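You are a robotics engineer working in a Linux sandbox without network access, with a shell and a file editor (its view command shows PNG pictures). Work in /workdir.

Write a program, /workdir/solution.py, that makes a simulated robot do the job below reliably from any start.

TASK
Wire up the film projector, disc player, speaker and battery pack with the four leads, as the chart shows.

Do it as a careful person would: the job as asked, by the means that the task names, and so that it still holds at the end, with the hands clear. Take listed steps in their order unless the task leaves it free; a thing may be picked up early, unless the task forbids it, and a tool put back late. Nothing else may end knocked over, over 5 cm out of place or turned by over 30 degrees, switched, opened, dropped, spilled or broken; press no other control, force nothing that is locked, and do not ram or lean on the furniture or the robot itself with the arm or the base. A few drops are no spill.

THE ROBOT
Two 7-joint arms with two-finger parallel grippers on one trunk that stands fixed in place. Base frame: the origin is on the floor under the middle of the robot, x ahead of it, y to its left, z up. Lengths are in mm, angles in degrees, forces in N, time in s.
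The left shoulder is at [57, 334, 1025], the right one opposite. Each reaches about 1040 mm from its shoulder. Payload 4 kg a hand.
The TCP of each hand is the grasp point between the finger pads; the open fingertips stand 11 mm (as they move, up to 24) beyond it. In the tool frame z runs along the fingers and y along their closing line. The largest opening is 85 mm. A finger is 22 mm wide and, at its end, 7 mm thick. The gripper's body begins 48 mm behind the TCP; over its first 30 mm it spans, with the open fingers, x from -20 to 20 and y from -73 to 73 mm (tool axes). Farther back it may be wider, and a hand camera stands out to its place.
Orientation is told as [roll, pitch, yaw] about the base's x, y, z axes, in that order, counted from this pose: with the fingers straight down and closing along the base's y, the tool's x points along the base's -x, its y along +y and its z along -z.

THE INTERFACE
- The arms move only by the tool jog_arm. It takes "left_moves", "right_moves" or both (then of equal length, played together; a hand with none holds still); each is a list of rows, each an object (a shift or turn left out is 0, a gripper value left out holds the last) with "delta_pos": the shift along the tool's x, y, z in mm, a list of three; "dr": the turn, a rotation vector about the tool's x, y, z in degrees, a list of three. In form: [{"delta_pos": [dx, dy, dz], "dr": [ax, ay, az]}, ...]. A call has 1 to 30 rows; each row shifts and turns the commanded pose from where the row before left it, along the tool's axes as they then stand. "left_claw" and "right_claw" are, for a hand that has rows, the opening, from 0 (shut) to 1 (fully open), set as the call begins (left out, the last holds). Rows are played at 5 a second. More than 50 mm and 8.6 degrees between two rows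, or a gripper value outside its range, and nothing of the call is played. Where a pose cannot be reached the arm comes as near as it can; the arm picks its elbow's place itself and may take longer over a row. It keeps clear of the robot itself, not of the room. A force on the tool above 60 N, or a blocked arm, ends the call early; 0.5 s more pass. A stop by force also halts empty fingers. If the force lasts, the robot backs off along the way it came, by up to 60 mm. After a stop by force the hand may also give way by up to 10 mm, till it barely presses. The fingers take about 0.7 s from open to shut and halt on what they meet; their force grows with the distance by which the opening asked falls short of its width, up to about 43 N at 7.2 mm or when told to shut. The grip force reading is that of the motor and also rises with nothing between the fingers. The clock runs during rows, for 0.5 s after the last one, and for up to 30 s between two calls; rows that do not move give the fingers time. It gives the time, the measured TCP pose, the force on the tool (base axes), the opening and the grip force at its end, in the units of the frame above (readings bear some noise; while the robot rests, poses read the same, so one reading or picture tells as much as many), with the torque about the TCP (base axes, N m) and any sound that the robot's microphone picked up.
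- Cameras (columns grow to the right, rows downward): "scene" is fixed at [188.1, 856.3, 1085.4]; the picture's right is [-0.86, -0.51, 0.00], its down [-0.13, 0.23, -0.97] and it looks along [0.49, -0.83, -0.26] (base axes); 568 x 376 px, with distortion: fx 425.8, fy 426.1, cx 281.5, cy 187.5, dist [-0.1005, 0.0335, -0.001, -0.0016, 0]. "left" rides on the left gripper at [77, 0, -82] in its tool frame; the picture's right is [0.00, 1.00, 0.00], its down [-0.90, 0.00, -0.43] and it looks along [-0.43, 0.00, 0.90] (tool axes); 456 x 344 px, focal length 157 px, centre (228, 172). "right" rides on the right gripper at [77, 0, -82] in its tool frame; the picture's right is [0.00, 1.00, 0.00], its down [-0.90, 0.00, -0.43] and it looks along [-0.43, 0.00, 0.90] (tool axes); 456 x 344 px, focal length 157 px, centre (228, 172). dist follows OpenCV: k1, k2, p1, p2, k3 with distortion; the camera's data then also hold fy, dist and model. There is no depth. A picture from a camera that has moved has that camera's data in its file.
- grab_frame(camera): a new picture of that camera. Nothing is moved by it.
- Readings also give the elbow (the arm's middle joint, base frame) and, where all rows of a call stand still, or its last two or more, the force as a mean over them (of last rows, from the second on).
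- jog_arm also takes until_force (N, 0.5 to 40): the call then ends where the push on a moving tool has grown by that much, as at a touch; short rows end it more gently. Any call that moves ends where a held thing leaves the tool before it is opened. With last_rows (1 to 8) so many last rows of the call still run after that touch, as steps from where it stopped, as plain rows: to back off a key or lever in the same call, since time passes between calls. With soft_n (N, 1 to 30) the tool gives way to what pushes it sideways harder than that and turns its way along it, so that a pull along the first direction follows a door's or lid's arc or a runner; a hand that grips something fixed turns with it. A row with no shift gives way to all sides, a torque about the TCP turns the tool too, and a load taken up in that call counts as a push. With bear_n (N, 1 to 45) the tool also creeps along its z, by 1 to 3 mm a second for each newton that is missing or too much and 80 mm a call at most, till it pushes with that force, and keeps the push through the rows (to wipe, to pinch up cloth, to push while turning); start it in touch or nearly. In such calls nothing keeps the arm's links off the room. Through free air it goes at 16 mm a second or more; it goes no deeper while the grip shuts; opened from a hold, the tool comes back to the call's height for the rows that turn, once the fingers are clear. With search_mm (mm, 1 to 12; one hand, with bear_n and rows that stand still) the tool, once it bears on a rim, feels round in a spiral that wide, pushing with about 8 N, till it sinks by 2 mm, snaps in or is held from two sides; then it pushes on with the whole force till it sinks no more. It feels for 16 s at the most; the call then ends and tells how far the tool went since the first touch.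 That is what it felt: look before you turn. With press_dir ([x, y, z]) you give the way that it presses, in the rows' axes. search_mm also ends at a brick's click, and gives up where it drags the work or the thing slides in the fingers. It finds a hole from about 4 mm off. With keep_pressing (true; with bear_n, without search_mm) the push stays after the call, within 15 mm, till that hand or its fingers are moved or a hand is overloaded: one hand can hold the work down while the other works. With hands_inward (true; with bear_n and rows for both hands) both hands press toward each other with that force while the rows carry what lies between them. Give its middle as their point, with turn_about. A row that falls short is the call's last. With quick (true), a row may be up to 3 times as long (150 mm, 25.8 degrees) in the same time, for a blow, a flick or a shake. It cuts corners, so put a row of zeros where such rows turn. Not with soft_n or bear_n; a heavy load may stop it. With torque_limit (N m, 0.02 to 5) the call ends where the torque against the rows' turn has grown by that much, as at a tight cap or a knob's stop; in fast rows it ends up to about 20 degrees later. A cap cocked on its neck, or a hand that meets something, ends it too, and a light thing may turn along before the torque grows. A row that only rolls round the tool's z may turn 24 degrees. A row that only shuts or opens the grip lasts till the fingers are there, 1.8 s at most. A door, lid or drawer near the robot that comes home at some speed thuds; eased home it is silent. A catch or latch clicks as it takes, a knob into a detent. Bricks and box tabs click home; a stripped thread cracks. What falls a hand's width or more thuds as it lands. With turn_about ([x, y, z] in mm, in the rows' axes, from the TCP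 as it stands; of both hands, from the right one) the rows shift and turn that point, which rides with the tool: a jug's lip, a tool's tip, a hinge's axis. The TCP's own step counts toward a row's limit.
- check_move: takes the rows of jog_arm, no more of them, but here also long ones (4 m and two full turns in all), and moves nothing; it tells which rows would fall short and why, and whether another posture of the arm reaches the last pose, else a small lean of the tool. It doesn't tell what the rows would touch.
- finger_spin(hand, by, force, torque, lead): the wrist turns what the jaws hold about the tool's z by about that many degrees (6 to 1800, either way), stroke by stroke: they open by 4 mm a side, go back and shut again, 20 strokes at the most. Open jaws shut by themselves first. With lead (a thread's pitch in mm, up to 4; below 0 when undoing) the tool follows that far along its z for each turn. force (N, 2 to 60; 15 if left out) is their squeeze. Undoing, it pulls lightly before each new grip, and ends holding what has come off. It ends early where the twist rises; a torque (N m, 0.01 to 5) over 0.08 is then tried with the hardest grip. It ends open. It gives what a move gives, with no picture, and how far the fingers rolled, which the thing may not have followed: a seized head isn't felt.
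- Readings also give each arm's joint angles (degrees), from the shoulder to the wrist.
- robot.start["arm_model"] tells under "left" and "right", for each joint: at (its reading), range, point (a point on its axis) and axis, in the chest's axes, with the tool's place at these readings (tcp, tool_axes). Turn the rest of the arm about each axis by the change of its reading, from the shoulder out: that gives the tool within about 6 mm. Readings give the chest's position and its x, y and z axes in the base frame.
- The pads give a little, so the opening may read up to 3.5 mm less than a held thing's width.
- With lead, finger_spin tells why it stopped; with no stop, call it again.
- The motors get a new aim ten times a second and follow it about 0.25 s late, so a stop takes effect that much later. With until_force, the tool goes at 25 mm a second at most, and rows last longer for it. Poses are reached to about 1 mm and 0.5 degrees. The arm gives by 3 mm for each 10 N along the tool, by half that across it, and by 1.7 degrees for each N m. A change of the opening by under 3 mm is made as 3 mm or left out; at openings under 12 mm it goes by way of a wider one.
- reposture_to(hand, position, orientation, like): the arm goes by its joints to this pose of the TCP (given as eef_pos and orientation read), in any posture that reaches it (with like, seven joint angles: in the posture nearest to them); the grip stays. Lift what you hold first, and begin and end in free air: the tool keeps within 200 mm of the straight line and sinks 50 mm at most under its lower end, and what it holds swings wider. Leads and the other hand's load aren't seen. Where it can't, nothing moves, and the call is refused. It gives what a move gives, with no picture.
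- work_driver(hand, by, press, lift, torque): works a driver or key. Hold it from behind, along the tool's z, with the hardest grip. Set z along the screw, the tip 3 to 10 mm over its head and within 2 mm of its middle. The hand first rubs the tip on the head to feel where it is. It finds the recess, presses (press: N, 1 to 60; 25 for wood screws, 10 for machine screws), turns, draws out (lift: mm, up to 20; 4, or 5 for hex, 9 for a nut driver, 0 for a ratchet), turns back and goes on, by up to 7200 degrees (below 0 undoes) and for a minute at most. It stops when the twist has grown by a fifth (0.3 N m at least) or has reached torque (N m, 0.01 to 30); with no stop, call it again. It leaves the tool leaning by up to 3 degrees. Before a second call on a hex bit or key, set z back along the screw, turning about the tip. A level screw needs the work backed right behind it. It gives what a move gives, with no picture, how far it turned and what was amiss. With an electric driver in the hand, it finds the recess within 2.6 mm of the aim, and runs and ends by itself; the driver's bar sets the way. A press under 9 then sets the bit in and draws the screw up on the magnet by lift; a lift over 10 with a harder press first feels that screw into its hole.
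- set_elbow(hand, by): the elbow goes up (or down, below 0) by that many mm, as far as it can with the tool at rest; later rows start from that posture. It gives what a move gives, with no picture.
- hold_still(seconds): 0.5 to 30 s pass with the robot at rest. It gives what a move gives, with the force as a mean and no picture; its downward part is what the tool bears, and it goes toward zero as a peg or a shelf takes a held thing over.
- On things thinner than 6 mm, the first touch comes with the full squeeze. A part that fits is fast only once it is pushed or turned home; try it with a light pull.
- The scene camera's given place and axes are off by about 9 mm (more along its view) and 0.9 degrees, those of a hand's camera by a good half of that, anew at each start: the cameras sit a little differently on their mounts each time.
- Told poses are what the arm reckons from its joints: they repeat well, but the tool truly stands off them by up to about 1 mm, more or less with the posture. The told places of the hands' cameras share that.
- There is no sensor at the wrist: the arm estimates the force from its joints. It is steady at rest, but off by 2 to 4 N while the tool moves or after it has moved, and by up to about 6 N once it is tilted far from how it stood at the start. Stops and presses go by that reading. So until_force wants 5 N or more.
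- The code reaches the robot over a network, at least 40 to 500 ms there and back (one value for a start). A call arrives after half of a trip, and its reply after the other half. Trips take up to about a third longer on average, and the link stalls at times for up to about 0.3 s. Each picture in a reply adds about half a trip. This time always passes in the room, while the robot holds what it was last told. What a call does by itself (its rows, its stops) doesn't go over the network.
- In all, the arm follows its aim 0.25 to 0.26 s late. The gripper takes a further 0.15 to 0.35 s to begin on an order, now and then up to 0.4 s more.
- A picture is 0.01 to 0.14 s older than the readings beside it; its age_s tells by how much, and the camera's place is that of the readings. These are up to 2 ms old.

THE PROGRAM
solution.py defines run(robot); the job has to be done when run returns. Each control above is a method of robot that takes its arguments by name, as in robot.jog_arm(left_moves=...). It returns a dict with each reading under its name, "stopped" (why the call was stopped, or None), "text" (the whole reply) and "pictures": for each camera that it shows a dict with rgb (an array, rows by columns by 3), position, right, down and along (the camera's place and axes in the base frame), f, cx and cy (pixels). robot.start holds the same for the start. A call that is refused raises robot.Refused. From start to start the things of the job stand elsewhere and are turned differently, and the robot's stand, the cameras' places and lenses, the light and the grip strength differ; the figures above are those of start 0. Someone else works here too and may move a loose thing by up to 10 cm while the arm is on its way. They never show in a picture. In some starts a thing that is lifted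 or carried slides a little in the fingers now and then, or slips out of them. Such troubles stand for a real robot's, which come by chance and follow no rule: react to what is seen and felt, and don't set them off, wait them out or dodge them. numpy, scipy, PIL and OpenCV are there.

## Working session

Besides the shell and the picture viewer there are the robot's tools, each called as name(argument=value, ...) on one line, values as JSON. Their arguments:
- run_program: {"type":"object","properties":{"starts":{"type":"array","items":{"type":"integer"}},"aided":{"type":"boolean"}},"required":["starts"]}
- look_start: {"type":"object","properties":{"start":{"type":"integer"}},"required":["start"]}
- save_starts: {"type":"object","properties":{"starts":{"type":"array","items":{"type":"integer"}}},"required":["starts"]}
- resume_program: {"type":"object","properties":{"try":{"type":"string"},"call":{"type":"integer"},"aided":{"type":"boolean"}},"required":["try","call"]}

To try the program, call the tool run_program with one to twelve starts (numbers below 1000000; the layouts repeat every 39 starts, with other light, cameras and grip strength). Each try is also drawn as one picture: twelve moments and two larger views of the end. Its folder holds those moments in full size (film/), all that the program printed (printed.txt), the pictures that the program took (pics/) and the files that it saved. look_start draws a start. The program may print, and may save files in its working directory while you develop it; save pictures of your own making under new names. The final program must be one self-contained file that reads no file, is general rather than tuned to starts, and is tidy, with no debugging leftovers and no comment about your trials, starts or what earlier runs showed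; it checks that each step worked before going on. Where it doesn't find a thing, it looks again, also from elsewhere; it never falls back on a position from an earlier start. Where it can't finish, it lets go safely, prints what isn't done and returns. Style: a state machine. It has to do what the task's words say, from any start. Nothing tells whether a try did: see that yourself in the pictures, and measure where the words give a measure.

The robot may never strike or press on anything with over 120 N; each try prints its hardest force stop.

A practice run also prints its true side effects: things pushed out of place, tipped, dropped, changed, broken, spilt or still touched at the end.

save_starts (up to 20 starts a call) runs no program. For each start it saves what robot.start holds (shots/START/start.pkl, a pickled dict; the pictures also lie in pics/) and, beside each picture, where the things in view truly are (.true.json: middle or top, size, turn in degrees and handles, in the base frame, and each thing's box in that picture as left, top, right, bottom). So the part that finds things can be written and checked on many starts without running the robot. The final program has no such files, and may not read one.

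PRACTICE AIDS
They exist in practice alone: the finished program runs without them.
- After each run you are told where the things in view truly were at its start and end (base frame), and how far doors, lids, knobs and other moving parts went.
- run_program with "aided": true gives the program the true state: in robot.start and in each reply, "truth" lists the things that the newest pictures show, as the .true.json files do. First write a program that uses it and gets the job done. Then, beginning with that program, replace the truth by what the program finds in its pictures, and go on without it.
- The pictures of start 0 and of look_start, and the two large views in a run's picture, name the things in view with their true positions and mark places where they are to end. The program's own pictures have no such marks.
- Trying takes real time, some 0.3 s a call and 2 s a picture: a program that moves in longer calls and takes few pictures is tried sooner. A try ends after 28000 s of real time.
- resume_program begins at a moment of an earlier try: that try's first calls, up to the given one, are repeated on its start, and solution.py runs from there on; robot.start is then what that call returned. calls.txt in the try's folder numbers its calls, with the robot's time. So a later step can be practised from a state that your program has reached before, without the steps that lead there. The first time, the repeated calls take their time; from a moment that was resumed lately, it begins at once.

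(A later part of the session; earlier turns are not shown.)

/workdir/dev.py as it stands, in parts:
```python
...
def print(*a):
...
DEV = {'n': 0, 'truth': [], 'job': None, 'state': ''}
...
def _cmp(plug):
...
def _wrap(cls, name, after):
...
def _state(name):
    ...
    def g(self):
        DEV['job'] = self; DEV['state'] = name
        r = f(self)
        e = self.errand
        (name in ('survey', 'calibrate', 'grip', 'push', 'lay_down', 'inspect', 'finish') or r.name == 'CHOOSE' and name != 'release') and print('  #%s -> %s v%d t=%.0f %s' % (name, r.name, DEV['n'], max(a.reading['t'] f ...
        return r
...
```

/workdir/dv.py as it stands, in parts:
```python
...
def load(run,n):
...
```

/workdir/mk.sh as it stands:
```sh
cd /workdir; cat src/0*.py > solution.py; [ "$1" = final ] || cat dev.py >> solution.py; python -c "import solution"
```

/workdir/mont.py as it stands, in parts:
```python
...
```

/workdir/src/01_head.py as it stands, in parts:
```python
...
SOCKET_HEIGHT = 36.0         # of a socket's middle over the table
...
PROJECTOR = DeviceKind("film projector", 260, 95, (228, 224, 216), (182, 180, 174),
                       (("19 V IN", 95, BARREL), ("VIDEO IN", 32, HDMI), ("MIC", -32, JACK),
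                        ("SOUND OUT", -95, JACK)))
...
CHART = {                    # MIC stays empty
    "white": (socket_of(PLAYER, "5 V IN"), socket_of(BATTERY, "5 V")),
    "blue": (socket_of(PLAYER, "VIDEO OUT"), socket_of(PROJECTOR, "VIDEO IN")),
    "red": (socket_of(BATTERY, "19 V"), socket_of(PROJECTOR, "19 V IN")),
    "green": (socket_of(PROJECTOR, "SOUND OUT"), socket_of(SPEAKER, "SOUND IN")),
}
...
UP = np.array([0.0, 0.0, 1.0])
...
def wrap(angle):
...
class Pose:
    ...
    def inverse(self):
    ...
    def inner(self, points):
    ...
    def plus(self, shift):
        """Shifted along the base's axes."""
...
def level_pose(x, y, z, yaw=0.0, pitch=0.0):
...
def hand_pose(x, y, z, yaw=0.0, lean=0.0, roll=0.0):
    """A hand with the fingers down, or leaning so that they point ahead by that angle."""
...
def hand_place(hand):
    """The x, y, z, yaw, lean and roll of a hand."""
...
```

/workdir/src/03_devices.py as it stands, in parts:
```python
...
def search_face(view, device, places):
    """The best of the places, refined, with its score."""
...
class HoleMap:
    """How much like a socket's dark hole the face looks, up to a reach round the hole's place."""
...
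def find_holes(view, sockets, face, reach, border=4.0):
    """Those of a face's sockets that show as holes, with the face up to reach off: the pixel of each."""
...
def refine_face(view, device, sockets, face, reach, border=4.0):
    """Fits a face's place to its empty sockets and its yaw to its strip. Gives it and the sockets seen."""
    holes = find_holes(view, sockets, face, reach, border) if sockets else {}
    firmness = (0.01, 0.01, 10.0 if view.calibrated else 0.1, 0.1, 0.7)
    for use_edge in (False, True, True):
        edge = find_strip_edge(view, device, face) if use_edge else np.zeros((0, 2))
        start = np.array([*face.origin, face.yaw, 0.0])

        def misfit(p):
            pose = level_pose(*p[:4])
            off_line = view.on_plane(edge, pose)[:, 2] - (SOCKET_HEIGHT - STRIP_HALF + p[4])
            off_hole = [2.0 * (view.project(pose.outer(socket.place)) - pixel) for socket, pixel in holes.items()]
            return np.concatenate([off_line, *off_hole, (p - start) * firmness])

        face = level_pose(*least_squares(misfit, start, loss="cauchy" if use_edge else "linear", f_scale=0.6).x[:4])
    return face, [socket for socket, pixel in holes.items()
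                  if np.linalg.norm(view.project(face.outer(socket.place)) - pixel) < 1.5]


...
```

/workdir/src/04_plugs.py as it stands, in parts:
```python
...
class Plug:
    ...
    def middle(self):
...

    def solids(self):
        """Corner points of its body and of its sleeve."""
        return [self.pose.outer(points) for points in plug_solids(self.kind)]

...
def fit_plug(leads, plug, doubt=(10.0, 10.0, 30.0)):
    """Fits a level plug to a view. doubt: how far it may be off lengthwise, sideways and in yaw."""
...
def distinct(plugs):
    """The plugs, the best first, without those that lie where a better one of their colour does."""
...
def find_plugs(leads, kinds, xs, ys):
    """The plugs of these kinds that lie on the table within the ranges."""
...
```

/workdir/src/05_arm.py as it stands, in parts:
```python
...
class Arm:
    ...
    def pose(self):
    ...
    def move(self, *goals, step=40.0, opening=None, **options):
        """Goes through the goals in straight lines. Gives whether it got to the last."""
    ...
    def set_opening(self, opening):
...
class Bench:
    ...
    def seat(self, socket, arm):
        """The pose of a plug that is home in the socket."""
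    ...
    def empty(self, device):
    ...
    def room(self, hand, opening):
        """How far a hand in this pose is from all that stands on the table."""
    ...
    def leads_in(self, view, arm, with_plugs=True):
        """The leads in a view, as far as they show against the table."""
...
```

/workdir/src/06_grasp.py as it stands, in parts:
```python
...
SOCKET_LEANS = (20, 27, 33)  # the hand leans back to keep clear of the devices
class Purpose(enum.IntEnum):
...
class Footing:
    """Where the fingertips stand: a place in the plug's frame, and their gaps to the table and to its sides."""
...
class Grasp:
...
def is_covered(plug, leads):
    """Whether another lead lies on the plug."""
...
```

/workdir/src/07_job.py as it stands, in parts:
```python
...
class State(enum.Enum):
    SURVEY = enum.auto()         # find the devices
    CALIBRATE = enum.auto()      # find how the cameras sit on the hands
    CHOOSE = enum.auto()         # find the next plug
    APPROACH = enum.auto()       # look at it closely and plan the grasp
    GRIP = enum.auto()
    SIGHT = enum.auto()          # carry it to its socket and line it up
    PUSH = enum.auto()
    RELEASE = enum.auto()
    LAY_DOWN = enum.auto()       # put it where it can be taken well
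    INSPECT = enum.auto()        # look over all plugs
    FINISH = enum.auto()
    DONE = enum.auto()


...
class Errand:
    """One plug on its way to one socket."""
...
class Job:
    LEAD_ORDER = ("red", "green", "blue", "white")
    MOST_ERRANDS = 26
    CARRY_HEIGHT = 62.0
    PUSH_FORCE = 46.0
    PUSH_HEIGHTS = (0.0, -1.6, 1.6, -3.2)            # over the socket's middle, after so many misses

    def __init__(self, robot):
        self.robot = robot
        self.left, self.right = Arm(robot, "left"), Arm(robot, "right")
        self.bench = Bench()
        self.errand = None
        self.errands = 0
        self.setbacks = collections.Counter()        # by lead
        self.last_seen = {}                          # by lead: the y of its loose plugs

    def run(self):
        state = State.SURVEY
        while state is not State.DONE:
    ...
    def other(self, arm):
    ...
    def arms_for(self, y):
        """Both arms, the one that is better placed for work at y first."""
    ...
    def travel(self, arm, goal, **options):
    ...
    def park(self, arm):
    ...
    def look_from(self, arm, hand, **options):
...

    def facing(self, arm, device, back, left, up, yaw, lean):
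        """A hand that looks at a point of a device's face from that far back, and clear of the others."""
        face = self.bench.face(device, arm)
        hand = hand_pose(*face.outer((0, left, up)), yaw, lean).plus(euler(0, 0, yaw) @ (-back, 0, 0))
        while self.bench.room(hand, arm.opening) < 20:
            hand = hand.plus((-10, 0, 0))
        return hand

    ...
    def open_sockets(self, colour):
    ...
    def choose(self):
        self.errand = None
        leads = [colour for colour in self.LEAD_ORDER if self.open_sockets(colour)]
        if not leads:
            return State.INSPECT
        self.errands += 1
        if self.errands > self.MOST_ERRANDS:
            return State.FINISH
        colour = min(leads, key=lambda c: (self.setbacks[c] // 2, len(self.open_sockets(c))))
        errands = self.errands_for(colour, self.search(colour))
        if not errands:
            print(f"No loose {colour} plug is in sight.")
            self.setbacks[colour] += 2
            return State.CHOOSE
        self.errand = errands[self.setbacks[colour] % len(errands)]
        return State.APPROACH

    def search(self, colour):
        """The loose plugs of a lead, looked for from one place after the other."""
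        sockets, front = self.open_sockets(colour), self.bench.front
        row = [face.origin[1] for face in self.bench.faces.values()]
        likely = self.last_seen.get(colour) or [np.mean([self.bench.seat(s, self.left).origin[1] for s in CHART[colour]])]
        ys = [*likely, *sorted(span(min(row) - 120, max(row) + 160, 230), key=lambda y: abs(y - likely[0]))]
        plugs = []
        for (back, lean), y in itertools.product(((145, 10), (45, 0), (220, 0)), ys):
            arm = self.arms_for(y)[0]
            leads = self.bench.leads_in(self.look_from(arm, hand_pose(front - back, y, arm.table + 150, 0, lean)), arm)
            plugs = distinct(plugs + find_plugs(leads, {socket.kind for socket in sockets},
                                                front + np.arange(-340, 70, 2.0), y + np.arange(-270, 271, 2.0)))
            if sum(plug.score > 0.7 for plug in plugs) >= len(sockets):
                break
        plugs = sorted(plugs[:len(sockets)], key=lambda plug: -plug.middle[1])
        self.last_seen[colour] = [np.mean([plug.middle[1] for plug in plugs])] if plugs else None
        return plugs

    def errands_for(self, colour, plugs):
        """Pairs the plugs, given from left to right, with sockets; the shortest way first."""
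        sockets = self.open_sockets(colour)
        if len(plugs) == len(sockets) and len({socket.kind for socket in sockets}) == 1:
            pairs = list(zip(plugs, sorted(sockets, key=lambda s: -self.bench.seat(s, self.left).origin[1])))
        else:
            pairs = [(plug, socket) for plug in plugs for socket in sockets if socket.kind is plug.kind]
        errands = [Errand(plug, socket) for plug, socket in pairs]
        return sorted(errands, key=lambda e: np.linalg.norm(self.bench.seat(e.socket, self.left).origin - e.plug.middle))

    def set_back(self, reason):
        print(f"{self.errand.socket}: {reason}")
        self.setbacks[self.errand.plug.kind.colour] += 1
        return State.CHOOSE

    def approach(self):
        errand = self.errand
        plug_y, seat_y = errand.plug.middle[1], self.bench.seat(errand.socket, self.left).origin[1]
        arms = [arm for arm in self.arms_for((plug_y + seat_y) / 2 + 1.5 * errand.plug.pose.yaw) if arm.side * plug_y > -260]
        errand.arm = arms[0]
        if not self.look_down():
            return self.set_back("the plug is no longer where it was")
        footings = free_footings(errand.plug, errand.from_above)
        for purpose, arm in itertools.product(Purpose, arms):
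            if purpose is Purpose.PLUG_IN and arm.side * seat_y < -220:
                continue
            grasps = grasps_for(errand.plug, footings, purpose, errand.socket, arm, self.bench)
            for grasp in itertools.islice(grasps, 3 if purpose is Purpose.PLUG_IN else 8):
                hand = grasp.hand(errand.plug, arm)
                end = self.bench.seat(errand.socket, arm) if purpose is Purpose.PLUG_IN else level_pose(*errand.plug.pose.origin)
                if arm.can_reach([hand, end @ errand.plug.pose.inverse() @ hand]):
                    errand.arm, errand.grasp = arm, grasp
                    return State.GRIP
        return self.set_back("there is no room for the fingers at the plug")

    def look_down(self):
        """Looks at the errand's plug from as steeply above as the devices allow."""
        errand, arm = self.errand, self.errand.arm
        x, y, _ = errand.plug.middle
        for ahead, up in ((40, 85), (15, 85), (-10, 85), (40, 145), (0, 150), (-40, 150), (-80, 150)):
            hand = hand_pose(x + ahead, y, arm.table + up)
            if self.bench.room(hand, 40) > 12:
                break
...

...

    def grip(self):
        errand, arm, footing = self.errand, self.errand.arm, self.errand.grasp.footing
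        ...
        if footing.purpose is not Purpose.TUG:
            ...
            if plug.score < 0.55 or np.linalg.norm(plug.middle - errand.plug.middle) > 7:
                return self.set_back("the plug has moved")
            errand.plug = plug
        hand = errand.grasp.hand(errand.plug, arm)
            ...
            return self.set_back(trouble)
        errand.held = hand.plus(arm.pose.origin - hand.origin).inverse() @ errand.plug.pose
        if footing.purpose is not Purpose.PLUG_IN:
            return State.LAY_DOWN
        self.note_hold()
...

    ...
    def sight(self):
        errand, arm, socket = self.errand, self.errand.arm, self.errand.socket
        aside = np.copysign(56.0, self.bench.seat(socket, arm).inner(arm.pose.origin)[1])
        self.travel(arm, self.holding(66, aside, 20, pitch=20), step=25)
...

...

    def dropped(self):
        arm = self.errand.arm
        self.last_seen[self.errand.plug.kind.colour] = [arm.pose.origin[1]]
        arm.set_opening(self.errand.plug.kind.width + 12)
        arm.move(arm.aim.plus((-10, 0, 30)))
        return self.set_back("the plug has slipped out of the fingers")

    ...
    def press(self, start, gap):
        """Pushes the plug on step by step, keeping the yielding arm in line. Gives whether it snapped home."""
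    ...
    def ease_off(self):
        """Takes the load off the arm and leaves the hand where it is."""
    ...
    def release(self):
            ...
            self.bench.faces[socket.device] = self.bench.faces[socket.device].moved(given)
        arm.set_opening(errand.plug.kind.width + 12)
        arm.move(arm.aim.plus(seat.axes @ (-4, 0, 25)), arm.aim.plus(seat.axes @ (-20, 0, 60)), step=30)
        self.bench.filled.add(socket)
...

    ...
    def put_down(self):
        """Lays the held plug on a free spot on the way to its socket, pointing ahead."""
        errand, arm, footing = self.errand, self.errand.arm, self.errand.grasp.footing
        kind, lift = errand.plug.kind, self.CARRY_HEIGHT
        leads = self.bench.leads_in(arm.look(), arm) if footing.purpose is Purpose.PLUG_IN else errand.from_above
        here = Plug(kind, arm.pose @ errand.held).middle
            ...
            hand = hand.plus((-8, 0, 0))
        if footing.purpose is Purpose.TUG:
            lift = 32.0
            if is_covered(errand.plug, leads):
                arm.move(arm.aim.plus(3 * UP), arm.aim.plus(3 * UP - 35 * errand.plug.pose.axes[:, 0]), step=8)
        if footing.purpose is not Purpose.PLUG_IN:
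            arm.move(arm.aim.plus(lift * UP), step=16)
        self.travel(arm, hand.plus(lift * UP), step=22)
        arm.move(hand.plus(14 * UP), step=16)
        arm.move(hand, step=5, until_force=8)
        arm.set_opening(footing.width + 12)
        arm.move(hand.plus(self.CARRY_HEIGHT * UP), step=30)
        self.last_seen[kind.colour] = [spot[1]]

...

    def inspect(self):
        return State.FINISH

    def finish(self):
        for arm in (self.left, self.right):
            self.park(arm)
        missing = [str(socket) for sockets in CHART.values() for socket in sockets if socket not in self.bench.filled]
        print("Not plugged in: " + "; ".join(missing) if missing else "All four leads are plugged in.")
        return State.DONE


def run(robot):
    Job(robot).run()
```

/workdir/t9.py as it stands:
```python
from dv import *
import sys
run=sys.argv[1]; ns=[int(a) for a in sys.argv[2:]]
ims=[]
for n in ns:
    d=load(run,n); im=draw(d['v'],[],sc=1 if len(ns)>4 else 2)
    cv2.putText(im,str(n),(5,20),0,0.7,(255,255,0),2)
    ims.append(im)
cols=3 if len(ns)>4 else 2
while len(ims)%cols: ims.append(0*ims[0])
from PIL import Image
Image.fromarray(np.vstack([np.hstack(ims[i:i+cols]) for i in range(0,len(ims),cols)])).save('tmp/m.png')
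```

View /workdir/tmp/m.png

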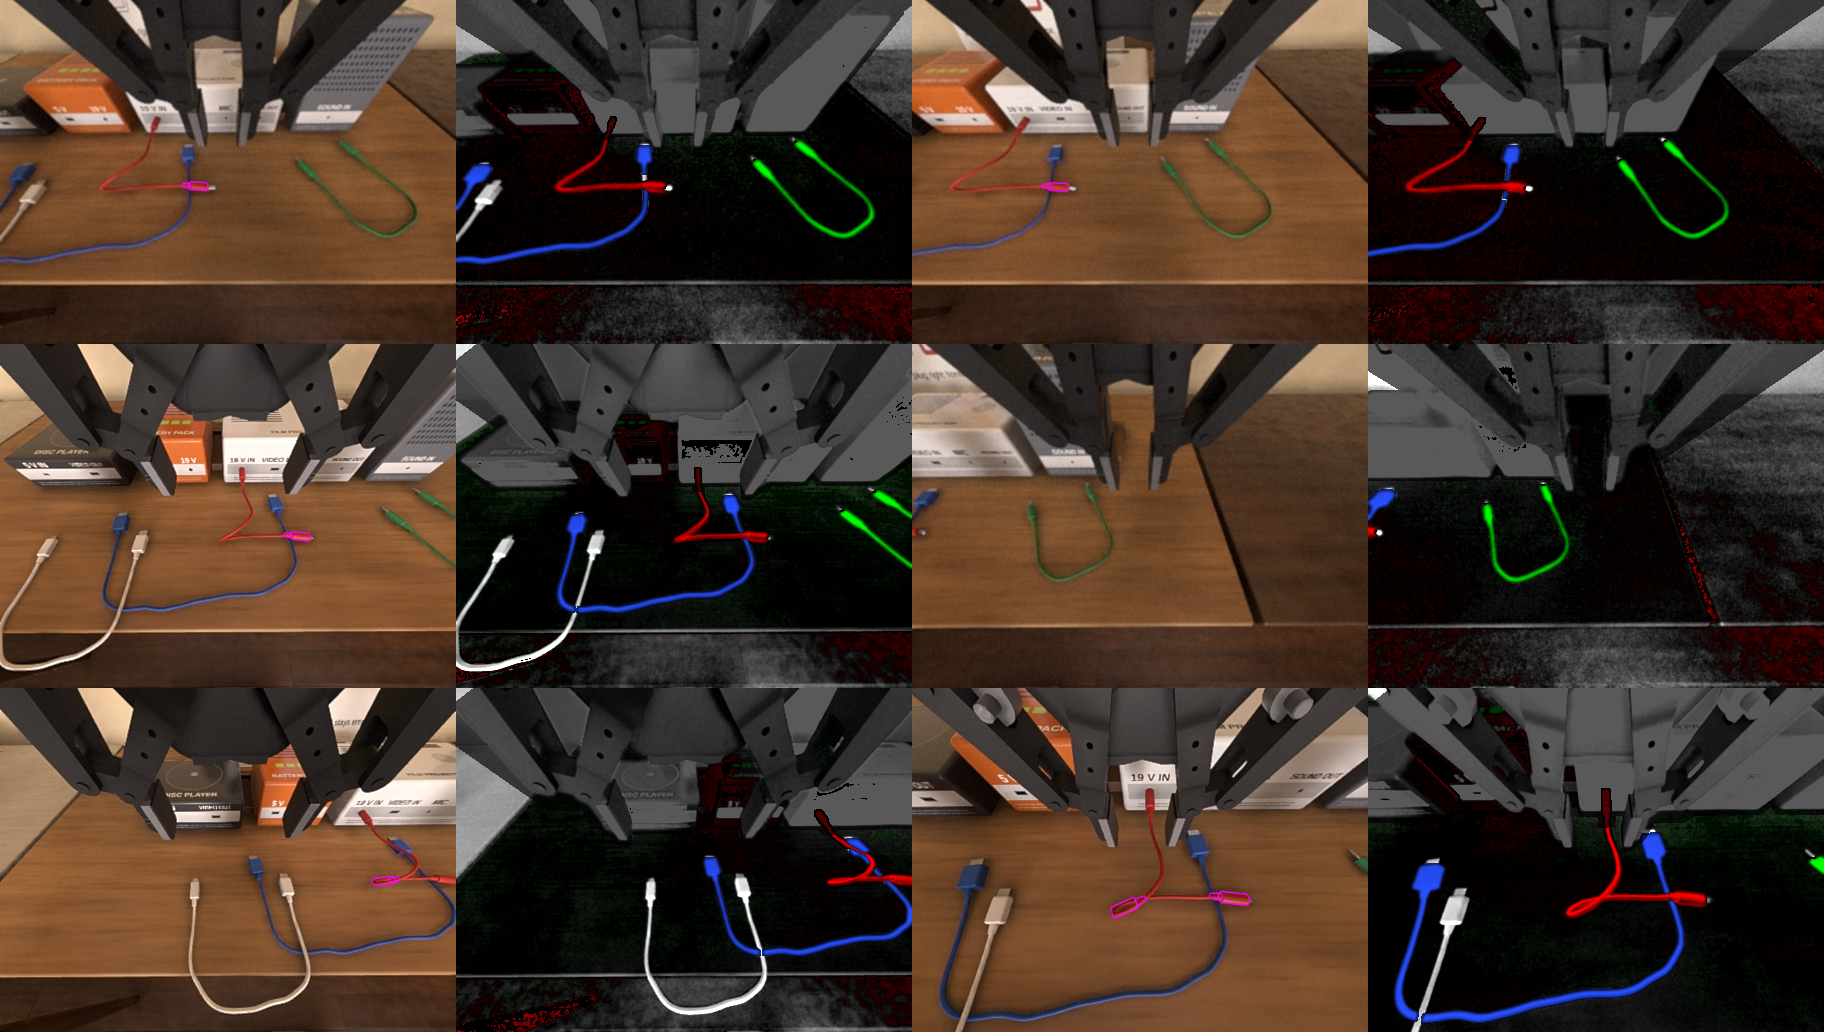

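```bash
cd /workdir && grep -n -B6 -A3 "doesn't show" runs/012_start0/dev.txt | cut -c1-200
```

```text
44-  #search blue [('HDMI', array([654.2, 165. ]), -1, 0.86), ('HDMI', array([ 649.8, -105.1]), -3, 0.89)]
45-  #plan right PLUG_IN [-14.5   0. ] 0.8 6 6 [ 640.3 -104.3  768.5   -1.1   20. ]
46-  #hold w 20.8 None true-est [ 0.9 -0.2 -1.2] dyaw -0 dpitch 0
47-  #grip -> SIGHT v59 t=261 right
48-  #hold w 20.8 [-0.5 -0.8] true-est [ 1.5  0.7 -2.1] dyaw -0 dpitch -0
49-  #sees False [730.8 -44.5  -0. ] [731. -45.  -0.] true-est [ 1.3 -0.3 -1.7] dyaw 0 dpitch -0
50:VIDEO IN of the film projector: the socket doesn't show
51-VIDEO IN of the film projector: the plug is laid down to be taken anew
52-  #lay_down -> CHOOSE v65 t=278 right
53-  #search blue [('HDMI', array([654.4, 166. ]), -3, 0.8), ('HDMI', array([646.6, -39.9]), 14, 0.87)]
```

```bash
cd /workdir && cat > t14.py <<'E'
from dv import *
run='012_start0'
for n in (61,62,63,64):
    d=load(run,n); v=d['v']; b=d['bench']
    face=b.face(PROJECTOR,d['A']); S=b.empty(PROJECTOR)
    holes=find_holes(v,S,face,26,3.0)
    found,seen=refine_face(v,PROJECTOR,S,face,26,3.0)
    print(n,d['state'],np.round(hand_place(v.hand)),[s.label for s in holes],[s.label for s in seen],found.origin,round(found.yaw,1),search_face(v,PROJECTOR,np.array([[*found.origin,found.yaw]]))[1], [HoleMap(v,face,s.offset,s.kind,6,3.0).likeness.max() for s in S])
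E
python3 t14.py; python3 t9.py 012_start0 61 62 63 64
```

```text
61 sight [647. -68. 830.  -0.  25.   0.] [] [] [731.31 -44.45 741.22] 0.4 0.7068697810173035 [np.float32(0.6974666), np.float32(0.0)]
62 sight [631. -44. 856.  -0.  35.   0.] ['VIDEO IN', 'MIC'] ['VIDEO IN', 'MIC'] [730.9  -44.55 741.22] -0.0 0.6863597631454468 [np.float32(0.9939119), np.float32(0.98462415)]
63 sight [645. -22. 840.  15.  35.  -0.] ['MIC'] ['MIC'] [731.71 -44.61 741.22] -0.1 0.7399913668632507 [np.float32(0.0), np.float32(0.9912593)]
64 sight [644. -65. 841. -15.  35.   0.] ['VIDEO IN'] ['VIDEO IN'] [730.57 -44.87 741.22] 0.1 0.7299054265022278 [np.float32(0.99084634), np.float32(0.60527986)]
```

View /workdir/tmp/m.png

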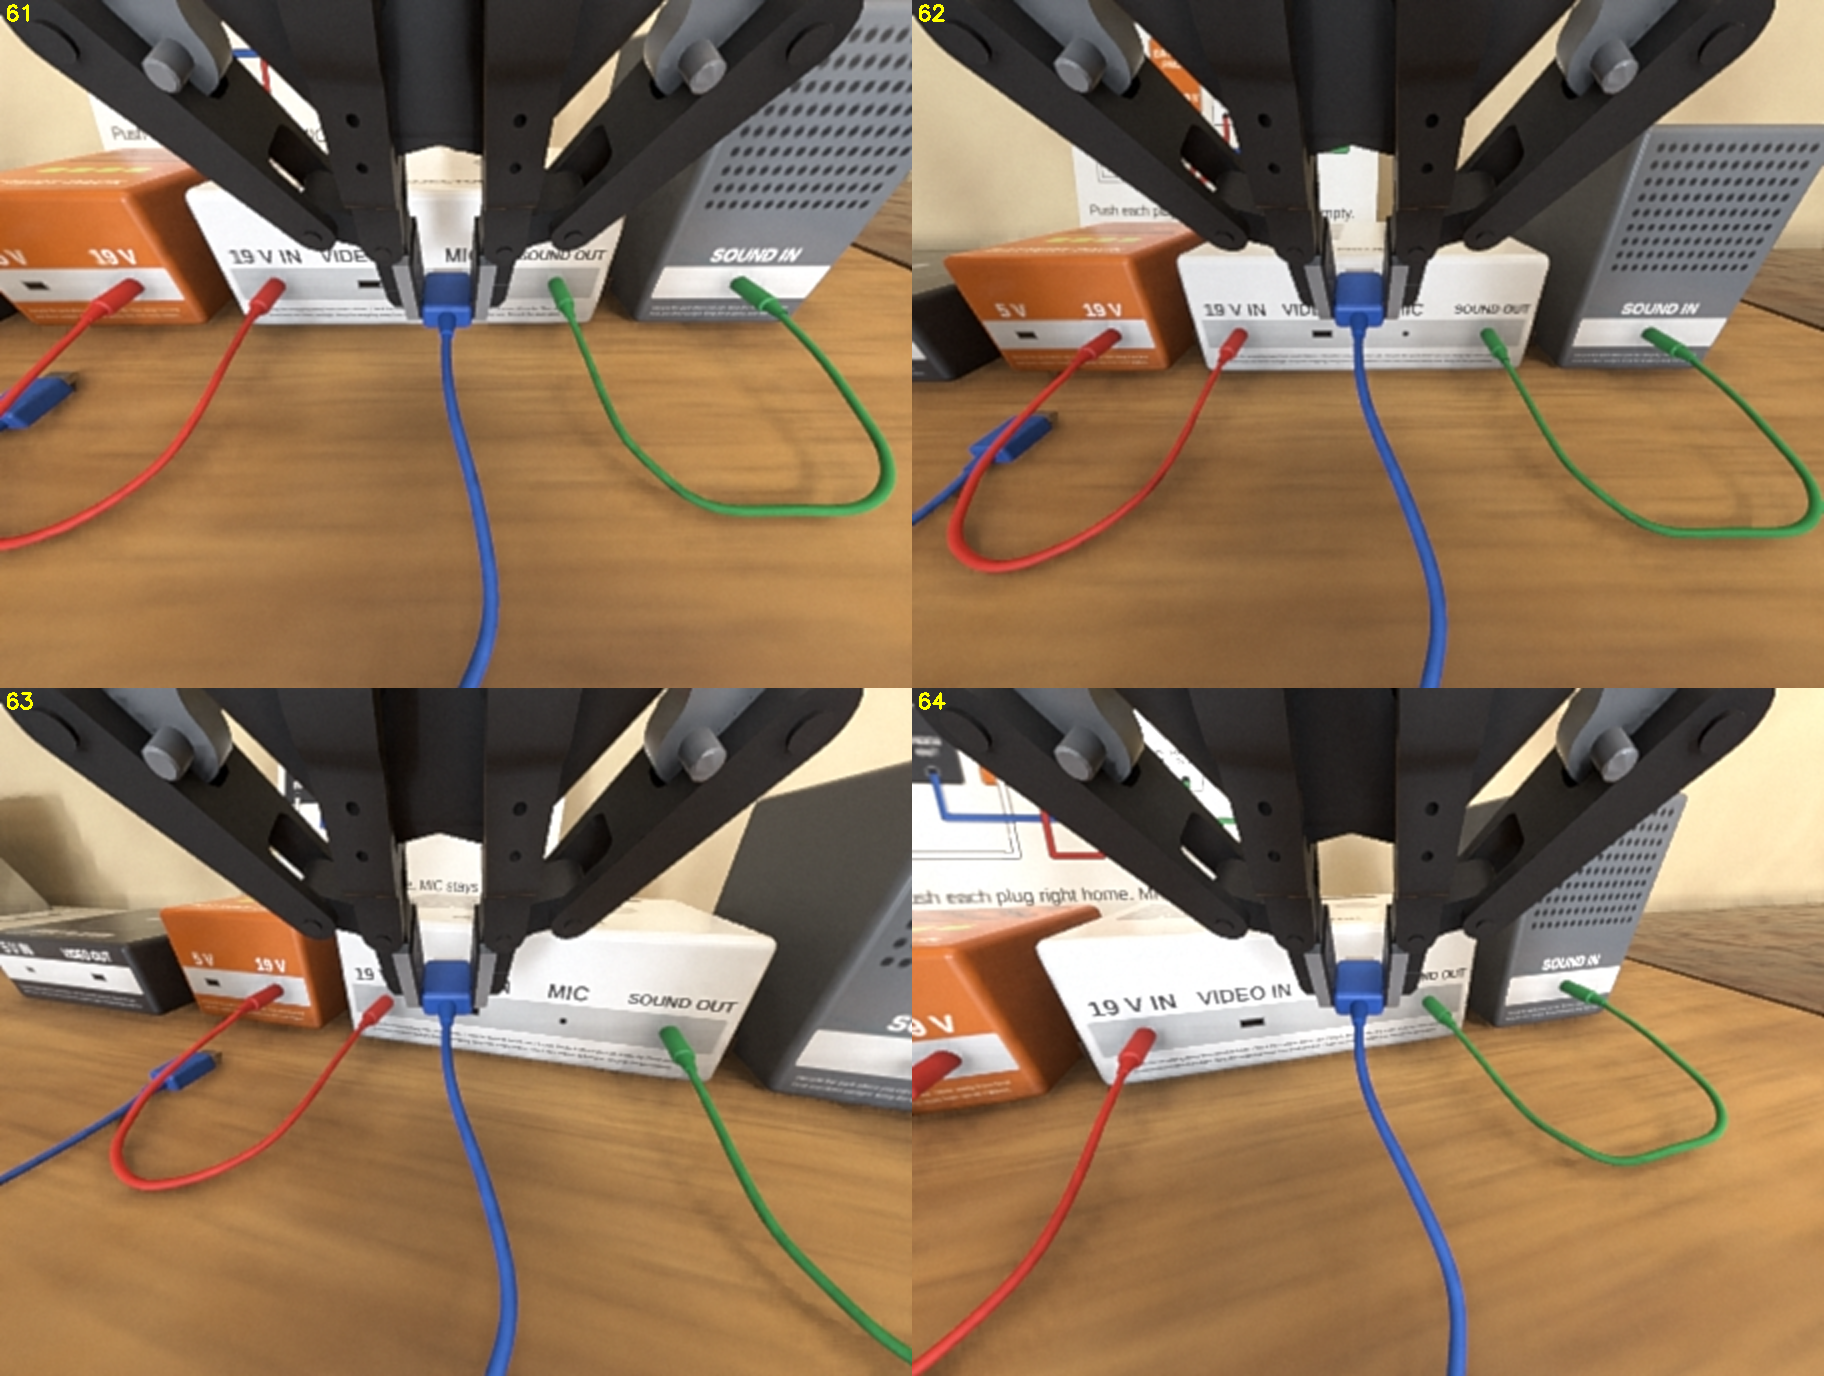

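```bash
cd /workdir && python3 - <<'E'
p='src/03_devices.py'; s=open(p).read()
s=s.replace("firmness = (0.01, 0.01, 10.0 if view.calibrated else 0.1, 0.1, 0.7)","firmness = (0.01, 0.01, 10.0 if view.calibrated else 0.1, (6 / reach) ** 2, 0.7)")
open(p,'w').write(s)
p='src/07_job.py'; s=open(p).read()
def rep(a,b,n=1):
    global s
    assert s.count(a)>=1,a
    s=s.replace(a,b) if n==0 else s.replace(a,b,n)
rep('''    INSPECT = enum.auto()        # look over all plugs
''','''    INSPECT = enum.auto()        # look whether each plug sits in its socket
    RESEAT = enum.auto()         # press home one that stands out
''')
rep("MOST_ERRANDS = 26","MOST_ERRANDS = 36")
rep('''        self.last_seen = {}                          # by lead: the y of its loose plugs
''','''        self.last_seen = {}                          # by lead: the y of its loose plugs
        self.duds = []                               # what looked like plugs from afar, but not from near
        self.reseated = set()
''')
rep('''            print(f"No loose {colour} plug is in sight.")
            self.setbacks[colour] += 2
            return State.CHOOSE
''','''            print(f"No loose {colour} plug is in sight.")
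            self.setbacks[colour] += 1 if self.duds else 2
            self.duds = []
            return State.INSPECT
''')
rep('''            plugs = distinct(plugs + find_plugs(leads, {socket.kind for socket in sockets},
                                                front + np.arange(-340, 70, 2.0), y + np.arange(-270, 271, 2.0)))
            if sum(plug.score > 0.7 for plug in plugs) >= len(sockets):
                break
''','''            found = find_plugs(leads, {socket.kind for socket in sockets},
                               front + np.arange(-340, 70, 2.0), y + np.arange(-270, 271, 2.0))
            plugs = distinct(plugs + [plug for plug in found if not any(plug.is_like(dud) for dud in self.duds)])
            if len(plugs) >= len(sockets):
                break
''')
old=s[s.index('    def errands_for'):s.index('    def set_back')]
rep(old,'''    def errands_for(self, colour, plugs):
        """Pairs the plugs, given from left to right, with sockets; the best errand first."""
        seats = {socket: self.bench.seat(socket, self.left).origin for socket in self.open_sockets(colour)}
        if len(plugs) == len(seats) and len({socket.kind for socket in seats}) == 1:
            pairs = zip(plugs, sorted(seats, key=lambda socket: -seats[socket][1]))
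        else:
            pairs = [(plug, socket) for plug in plugs for socket in seats if socket.kind is plug.kind]

        def cost(errand):
            """A short way is best, but a plug that is carried past its mate twists the cord into a loop."""
            here, there = errand.plug.middle, seats[errand.socket]
            apart = [(there[1] - mate.middle[1]) * np.sign(here[1] - mate.middle[1])
                     for mate in plugs if mate is not errand.plug]
            return np.linalg.norm(there - here) + 5 * max(0, 60 - min(apart, default=60))

        return sorted(itertools.starmap(Errand, pairs), key=cost)

''')
rep('''        if not self.look_down():
            return self.set_back("the plug is no longer where it was")
''','''        if not self.look_closely():
            self.duds.append(errand.plug)
            return self.set_back("the plug isn't where it seemed to be")
''')
old=s[s.index('    def look_down'):s.index('    def grip(self)')]
rep(old,'''    def look_closely(self):
        """Whether the errand's plug shows from above at its place, which is then noted more exactly."""
        errand, plug = self.errand, self.errand.plug
        x, y, _ = plug.middle
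        errand.from_above = self.bench.leads_in(self.look_down(errand.arm, x, y, (85, 150)), errand.arm)
        kinds = {socket.kind for socket in CHART[plug.kind.colour]}
        for found in find_plugs(errand.from_above, kinds, x + np.arange(-70, 71, 2.0), y + np.arange(-70, 71, 2.0)):
            if found.kind is plug.kind and np.linalg.norm(found.middle - plug.middle) < 13:
                errand.plug = found
                return True
        return False

''')
rep('''    def facing(self, arm''','''    def look_down(self, arm, x, y, heights):
        """Looks at a place from as steeply above as the devices allow."""
        for up, ahead in itertools.product(heights, (40, 15, -10, -40, -80)):
            hand = hand_pose(x + ahead, y, arm.table + up)
            if self.bench.room(hand, 40) > 12 and (ahead > -20 or up == heights[-1]):
                break
        return self.look_from(arm, hand, opening=40)

    def facing(self, arm''')
rep('''                return self.set_back("the plug has moved")
''','''                self.duds.append(errand.plug)
                return self.set_back("the plug isn't where it seemed to be")
''')
rep('''        errand.held = hand.plus(arm.pose.origin - hand.origin).inverse() @ errand.plug.pose
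''','''        errand.held = hand.plus(arm.pose.origin - hand.origin).inverse() @ errand.plug.pose
        self.duds = []
''')
rep("aside = np.copysign(56.0, self","aside = np.copysign(46 + 1.4 * socket.kind.width, self")
rep('''        arm.set_opening(self.errand.plug.kind.width + 12)
        arm.move(arm.aim.plus((-10, 0, 30)))
''','''        self.let_go()
        arm.move(arm.aim.plus((-10, 0, 30)))
''')
rep('''    def dropped(self):''','''    def let_go(self):
        self.errand.arm.set_opening(self.errand.grasp.footing.width + 12)
        self.errand.held = None

    def dropped(self):''')
rep('''        arm.set_opening(errand.plug.kind.width + 12)
        arm.move(arm.aim.plus(seat''','''        self.let_go()
        arm.move(arm.aim.plus(seat''')
rep('''        kind, lift = errand.plug.kind, self.CARRY_HEIGHT
''','''        kind = errand.plug.kind
''')
rep('''        if footing.purpose is Purpose.TUG:
            lift = 32.0
            if is_covered(errand.plug, leads):
                arm.move(arm.aim.plus(3 * UP), arm.aim.plus(3 * UP - 35 * errand.plug.pose.axes[:, 0]), step=8)
        if footing.purpose is not Purpose.PLUG_IN:
            arm.move(arm.aim.plus(lift * UP), step=16)
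        self.travel(arm, hand.plus(lift * UP), step=22)
''','''        if footing.purpose is Purpose.TUG and is_covered(errand.plug, leads):
            arm.move(arm.aim.plus(3 * UP), arm.aim.plus(3 * UP - 35 * errand.plug.pose.axes[:, 0]), step=8)
        if footing.purpose is not Purpose.PLUG_IN:
            arm.move(arm.aim.plus(self.CARRY_HEIGHT * UP), step=16)
        self.travel(arm, hand.plus(self.CARRY_HEIGHT * UP), step=22)
''')
rep('''        arm.set_opening(footing.width + 12)
        arm.move(hand.plus(self.CARRY_HEIGHT * UP), step=30)''','''        self.let_go()
        arm.move(hand.plus(self.CARRY_HEIGHT * UP), step=30)''')
old=s[s.index('    def inspect'):s.index('        missing = [str(socket)')]
rep(old,'''    def inspect(self):
        for socket in sorted(itertools.chain(*CHART.values()), key=lambda s: self.bench.seat(s, self.left).origin[1]):
            arm = self.arms_for(self.bench.seat(socket, self.left).origin[1])[0]
            plug = self.seated_plug(arm, socket)
            if plug:
                self.bench.filled.add(socket)
                if self.bench.seat(socket, arm).inner(plug.pose.origin)[0] < -3.5 and socket not in self.reseated:
                    self.errand = Errand(plug, socket, arm)
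                    return State.RESEAT
            elif socket in self.bench.filled and self.shows_hole(arm, socket):
                print(f"{socket}: the plug has come out")
                self.bench.filled.remove(socket)
                self.reseated.discard(socket)
        return State.CHOOSE if any(self.open_sockets(colour) for colour in CHART) else State.FINISH

    def seated_plug(self, arm, socket):
        """The plug that shows in the socket from above, or None."""
        expected = Plug(socket.kind, self.bench.seat(socket, arm))
        view = self.look_down(arm, *expected.middle[:2], (150,))
        plug = fit_plug(self.bench.leads_in(view, arm, with_plugs=False), expected, (10, 2, 2))
        along, aside, _ = expected.pose.inner(plug.pose.origin)
        in_line = abs(aside) < 3.5 and abs(wrap(plug.pose.yaw - expected.pose.yaw)) < 10
        return plug if plug.score > 0.6 and in_line and -socket.kind.pin < along < 4 else None

    def shows_hole(self, arm, socket):
        views = (self.look_from(arm, self.facing(arm, socket.device, 90, socket.offset + left, 115, 0, 35), opening=85)
                 for left in (0, 40, -40))
        return any(find_holes(view, [socket], self.bench.face(socket.device, arm), reach=14) for view in views)

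    def reseat(self):
        errand, arm, kind = self.errand, self.errand.arm, self.errand.plug.kind
        print(f"{errand.socket}: the plug stands out")
        self.reseated.add(errand.socket)
        footing = Footing(Purpose.PLUG_IN, level_pose(-16, 0, 0), kind.width, SOCKET_HEIGHT - kind.height / 2, 6, 6)
        hands = {lean: footing.hand(errand.plug, arm.table, 0, lean) for lean in SOCKET_LEANS}
        lean = max(hands, key=lambda lean: self.bench.room(hands[lean].plus(40 * UP), footing.opening))
        self.travel(arm, hands[lean].plus((-10, 0, 50)), opening=footing.opening)
        arm.move(hands[lean], step=10)
        arm.set_opening(0)
        errand.grasp, errand.held, errand.pushes = Grasp(footing, 0, lean), arm.pose.inverse() @ errand.plug.pose, 1
        self.press(arm.pose, -3.0)
        self.ease_off()
        return State.RELEASE

    def finish(self):
        if self.errand and self.errand.held:
            self.put_down()
        for arm in (self.left, self.right):
            self.park(arm)
''')
open(p,'w').write(s)
p='src/04_plugs.py'; s=open(p).read()
rep('''    def solids(self):''','''    def is_like(self, other):
        return self.kind is other.kind and np.linalg.norm(self.middle - other.middle) < 25 and \\
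            abs(wrap(self.pose.yaw - other.pose.yaw)) < 45

    def solids(self):''')
open(p,'w').write(s)
p='dev.py'; s=open(p).read()
rep("'lay_down', 'inspect',","'lay_down', 'inspect', 'reseat',")
s+='''def _seated(j, r, arm, socket):
    print('  #seated', socket, 'v%d' % DEV['n'], r and (j.bench.seat(socket, arm).inner(r.pose.origin), round(float(r.score), 2), _cmp(r)))
_wrap(Job, 'seated_plug', _seated)
'''
open(p,'w').write(s)
E
sh mk.sh && python3 -c "import solution" && cat > lay.py <<'E'
import json,glob,numpy as np
for s in range(39):
    T={}
    for f in glob.glob(f'shots/{s}/**/*.true.json',recursive=True):
        j=json.load(open(f))
        for t in (j if isinstance(j,list) else j.get('things',j.get('truth'))):
            T[(t['name'],tuple(np.round(t['centre'])))]=t
    out=[]
    for c in ('white','blue','red','green'):
        out.append(c[0]+':'+' '.join('%s(%d,%d)'%({13:'C',17:'A'}.get(t['size'][0],''),*t['centre'][:2]) for k,t in sorted(T.items(),key=lambda kt:-kt[0][1][1]) if k[0]==c+' plug'))
    f=[t for k,t in T.items() if k[0]=='film projector']
    print(s,[(int(t['centre'][0]-80),int(t['centre'][1]+95)) for t in f],' '.join(out))
E
python3 lay.py
```

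```text
0 [] w:C(537,439) A(560,301) b:(654,166) (648,-104) r:(686,26) (651,-57) g:(654,-197) (640,-296)
1 [(691, 0)] w:C(580,393) A(584,253) b:(499,122) (531,-147) r:(592,-31) (604,-120) g:(630,-306) (618,-406)
2 [] w:C(597,424) A(611,285) b:(569,96) (539,-172) r:(621,-18) (584,-100) g:(627,-261) (602,-358)
3 [] w:C(573,381) A(597,244) b:(569,184) (478,-70) r:(639,-139) (616,-226) g:(539,-271) (590,-357)
4 [] w:C(715,469) A(668,337) b:(601,212) (619,-58) r:(659,-104) (674,-193) g:(671,-145) (663,-244)
5 [] w:C(561,482) A(550,343) b:(541,282) (492,17) r:(628,-11) (608,-99) g:(530,-157) (555,-254)
6 [(691, 0)] w:C(529,402) A(564,266) b:(584,215) (562,-54) r:(596,-115) (581,-203) g:(627,-169) (619,-269)
7 [] w:C(644,293) A(592,162) b:(629,218) (619,-52) r:(658,-123) (665,-213) g:(590,-170) (561,-266)
8 [] w:C(532,419) A(588,290) b:(505,217) (606,-33) r:(598,-105) (613,-194) g:(607,-238) (592,-337)
9 [(691, 0)] w:C(485,389) A(518,253) b:(580,203) (518,-59) r:(607,-110) (586,-197) g:(572,-261) (575,-361)
10 [] w:C(599,422) A(602,282) b:(591,200) (583,-70) r:(565,-117) (575,-206) g:(607,-262) (574,-357)
11 [(691, 0)] w:C(614,440) A(533,326) b:(619,207) (538,-50) r:(598,-101) (600,-191) g:(564,-253) (539,-349)
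12 [(691, 0)] w:C(488,388) A(515,250) b:(564,130) (534,-139) r:(637,-134) (620,-223) g:(564,-286) (589,-383)
13 [(741, 50)] w:C(628,351) A(625,211) b:(654,281) (569,25) r:(688,-57) (679,-146) g:(624,-222) (637,-321)
14 [(691, 50)] w:C(541,487) A(558,348) b:(636,276) (528,29) r:(616,-50) (600,-138) g:(618,-246) (561,-328)
15 [] w:C(624,432) A(585,297) b:(629,221) (653,-47) r:(647,-8) (634,-97) g:(677,-221) (706,-317)
16 [] w:C(681,370) A(674,230) b:(613,122) (655,-145) r:(656,-108) (662,-198) g:(654,-340) (662,-440)
17 [] w:C(622,445) A(576,313) b:(582,254) (616,-14) r:(685,-16) (681,-106) g:(658,-202) (623,-296)
18 [] w:C(610,273) A(539,152) b:(659,129) (611,-137) r:(652,-210) (663,-299) g:(586,-259) (650,-346)
19 [] w:C(614,463) A(634,324) b:(546,189) (507,-79) r:(605,-132) (624,-220) g:(533,-237) (516,-335)
20 [] w:C(480,316) A(552,196) b:(575,123) (610,-145) r:(613,-195) (606,-285) g:(537,-229) (529,-322)
21 [] w:C(535,415) A(594,288) b:(573,227) (631,-37) r:(614,-133) (584,-218) g:(570,-263) (587,-362)
22 [(691, -50)] w:C(567,375) A(525,242) b:(519,173) (582,-89) r:(639,-49) (639,-139) g:(543,-201) (488,-285)
23 [(691, 0)] w:C(535,305) A(541,163) b:(578,207) (618,-60) r:(551,-87) (566,-166) g:(588,-259) (633,-348)
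24 [(691, 100)] w:C(577,555) A(573,415) b:(557,323) (592,56) r:(573,-5) (593,-93) g:(600,-135) (595,-235)
25 [] w:C(507,323) A(515,184) b:(616,213) (615,-57) r:(568,-110) (553,-199) g:(574,-274) (621,-362)
26 [] w:C(525,398) A(523,258) b:(586,110) (571,-159) r:(596,-12) (552,-90) g:(538,-232) (504,-326)
27 [] w:C(609,366) A(528,252) b:(603,107) (639,-160) r:(631,19) (637,-70) g:(646,-261) (667,-359)
28 [] w:C(691,525) A(656,389) b:(567,294) (611,28) r:(684,-5) (637,-82) g:(564,-149) (608,-238)
29 [] w:C(615,374) A(636,236) b:(579,190) (514,-77) r:(608,4) (627,-84) g:(526,-240) (569,-330)
30 [] w:C(534,430) A(569,294) b:(610,113) (603,-157) r:(575,-112) (567,-201) g:(580,-287) (579,-386)
31 [] w:C(534,424) A(519,285) b:(516,131) (549,-138) r:(626,-84) (628,-174) g:(554,-241) (508,-329)
32 [(691, 0)] w:C(511,425) A(528,286) b:(577,209) (501,-50) r:(585,-121) (576,-211) g:(617,-325) (636,-423)
33 [(741, 0)] w:C(644,400) A(630,261) b:(568,100) (661,-153) r:(646,-107) (651,-197) g:(562,-233) (605,-323)
34 [(691, 0)] w:C(624,391) A(577,259) b:(631,113) (538,-141) r:(617,-6) (623,-96) g:(570,-291) (596,-388)
35 [(691, 0)] w:C(567,313) A(580,174) b:(502,224) (608,-24) r:(616,-119) (611,-208) g:(611,-161) (608,-260)
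36 [] w:C(487,193) A(510,55) b:(620,118) (496,-122) r:(632,-122) (627,-211) g:(612,-257) (598,-356)
37 [(691, 0)] w:C(577,429) A(625,298) b:(512,199) (623,-47) r:(585,-119) (591,-209) g:(601,-272) (628,-369)
38 [] w:C(621,347) A(607,207) b:(586,97) (531,-168) r:(609,-215) (583,-302) g:(595,-425) (638,-515)
```

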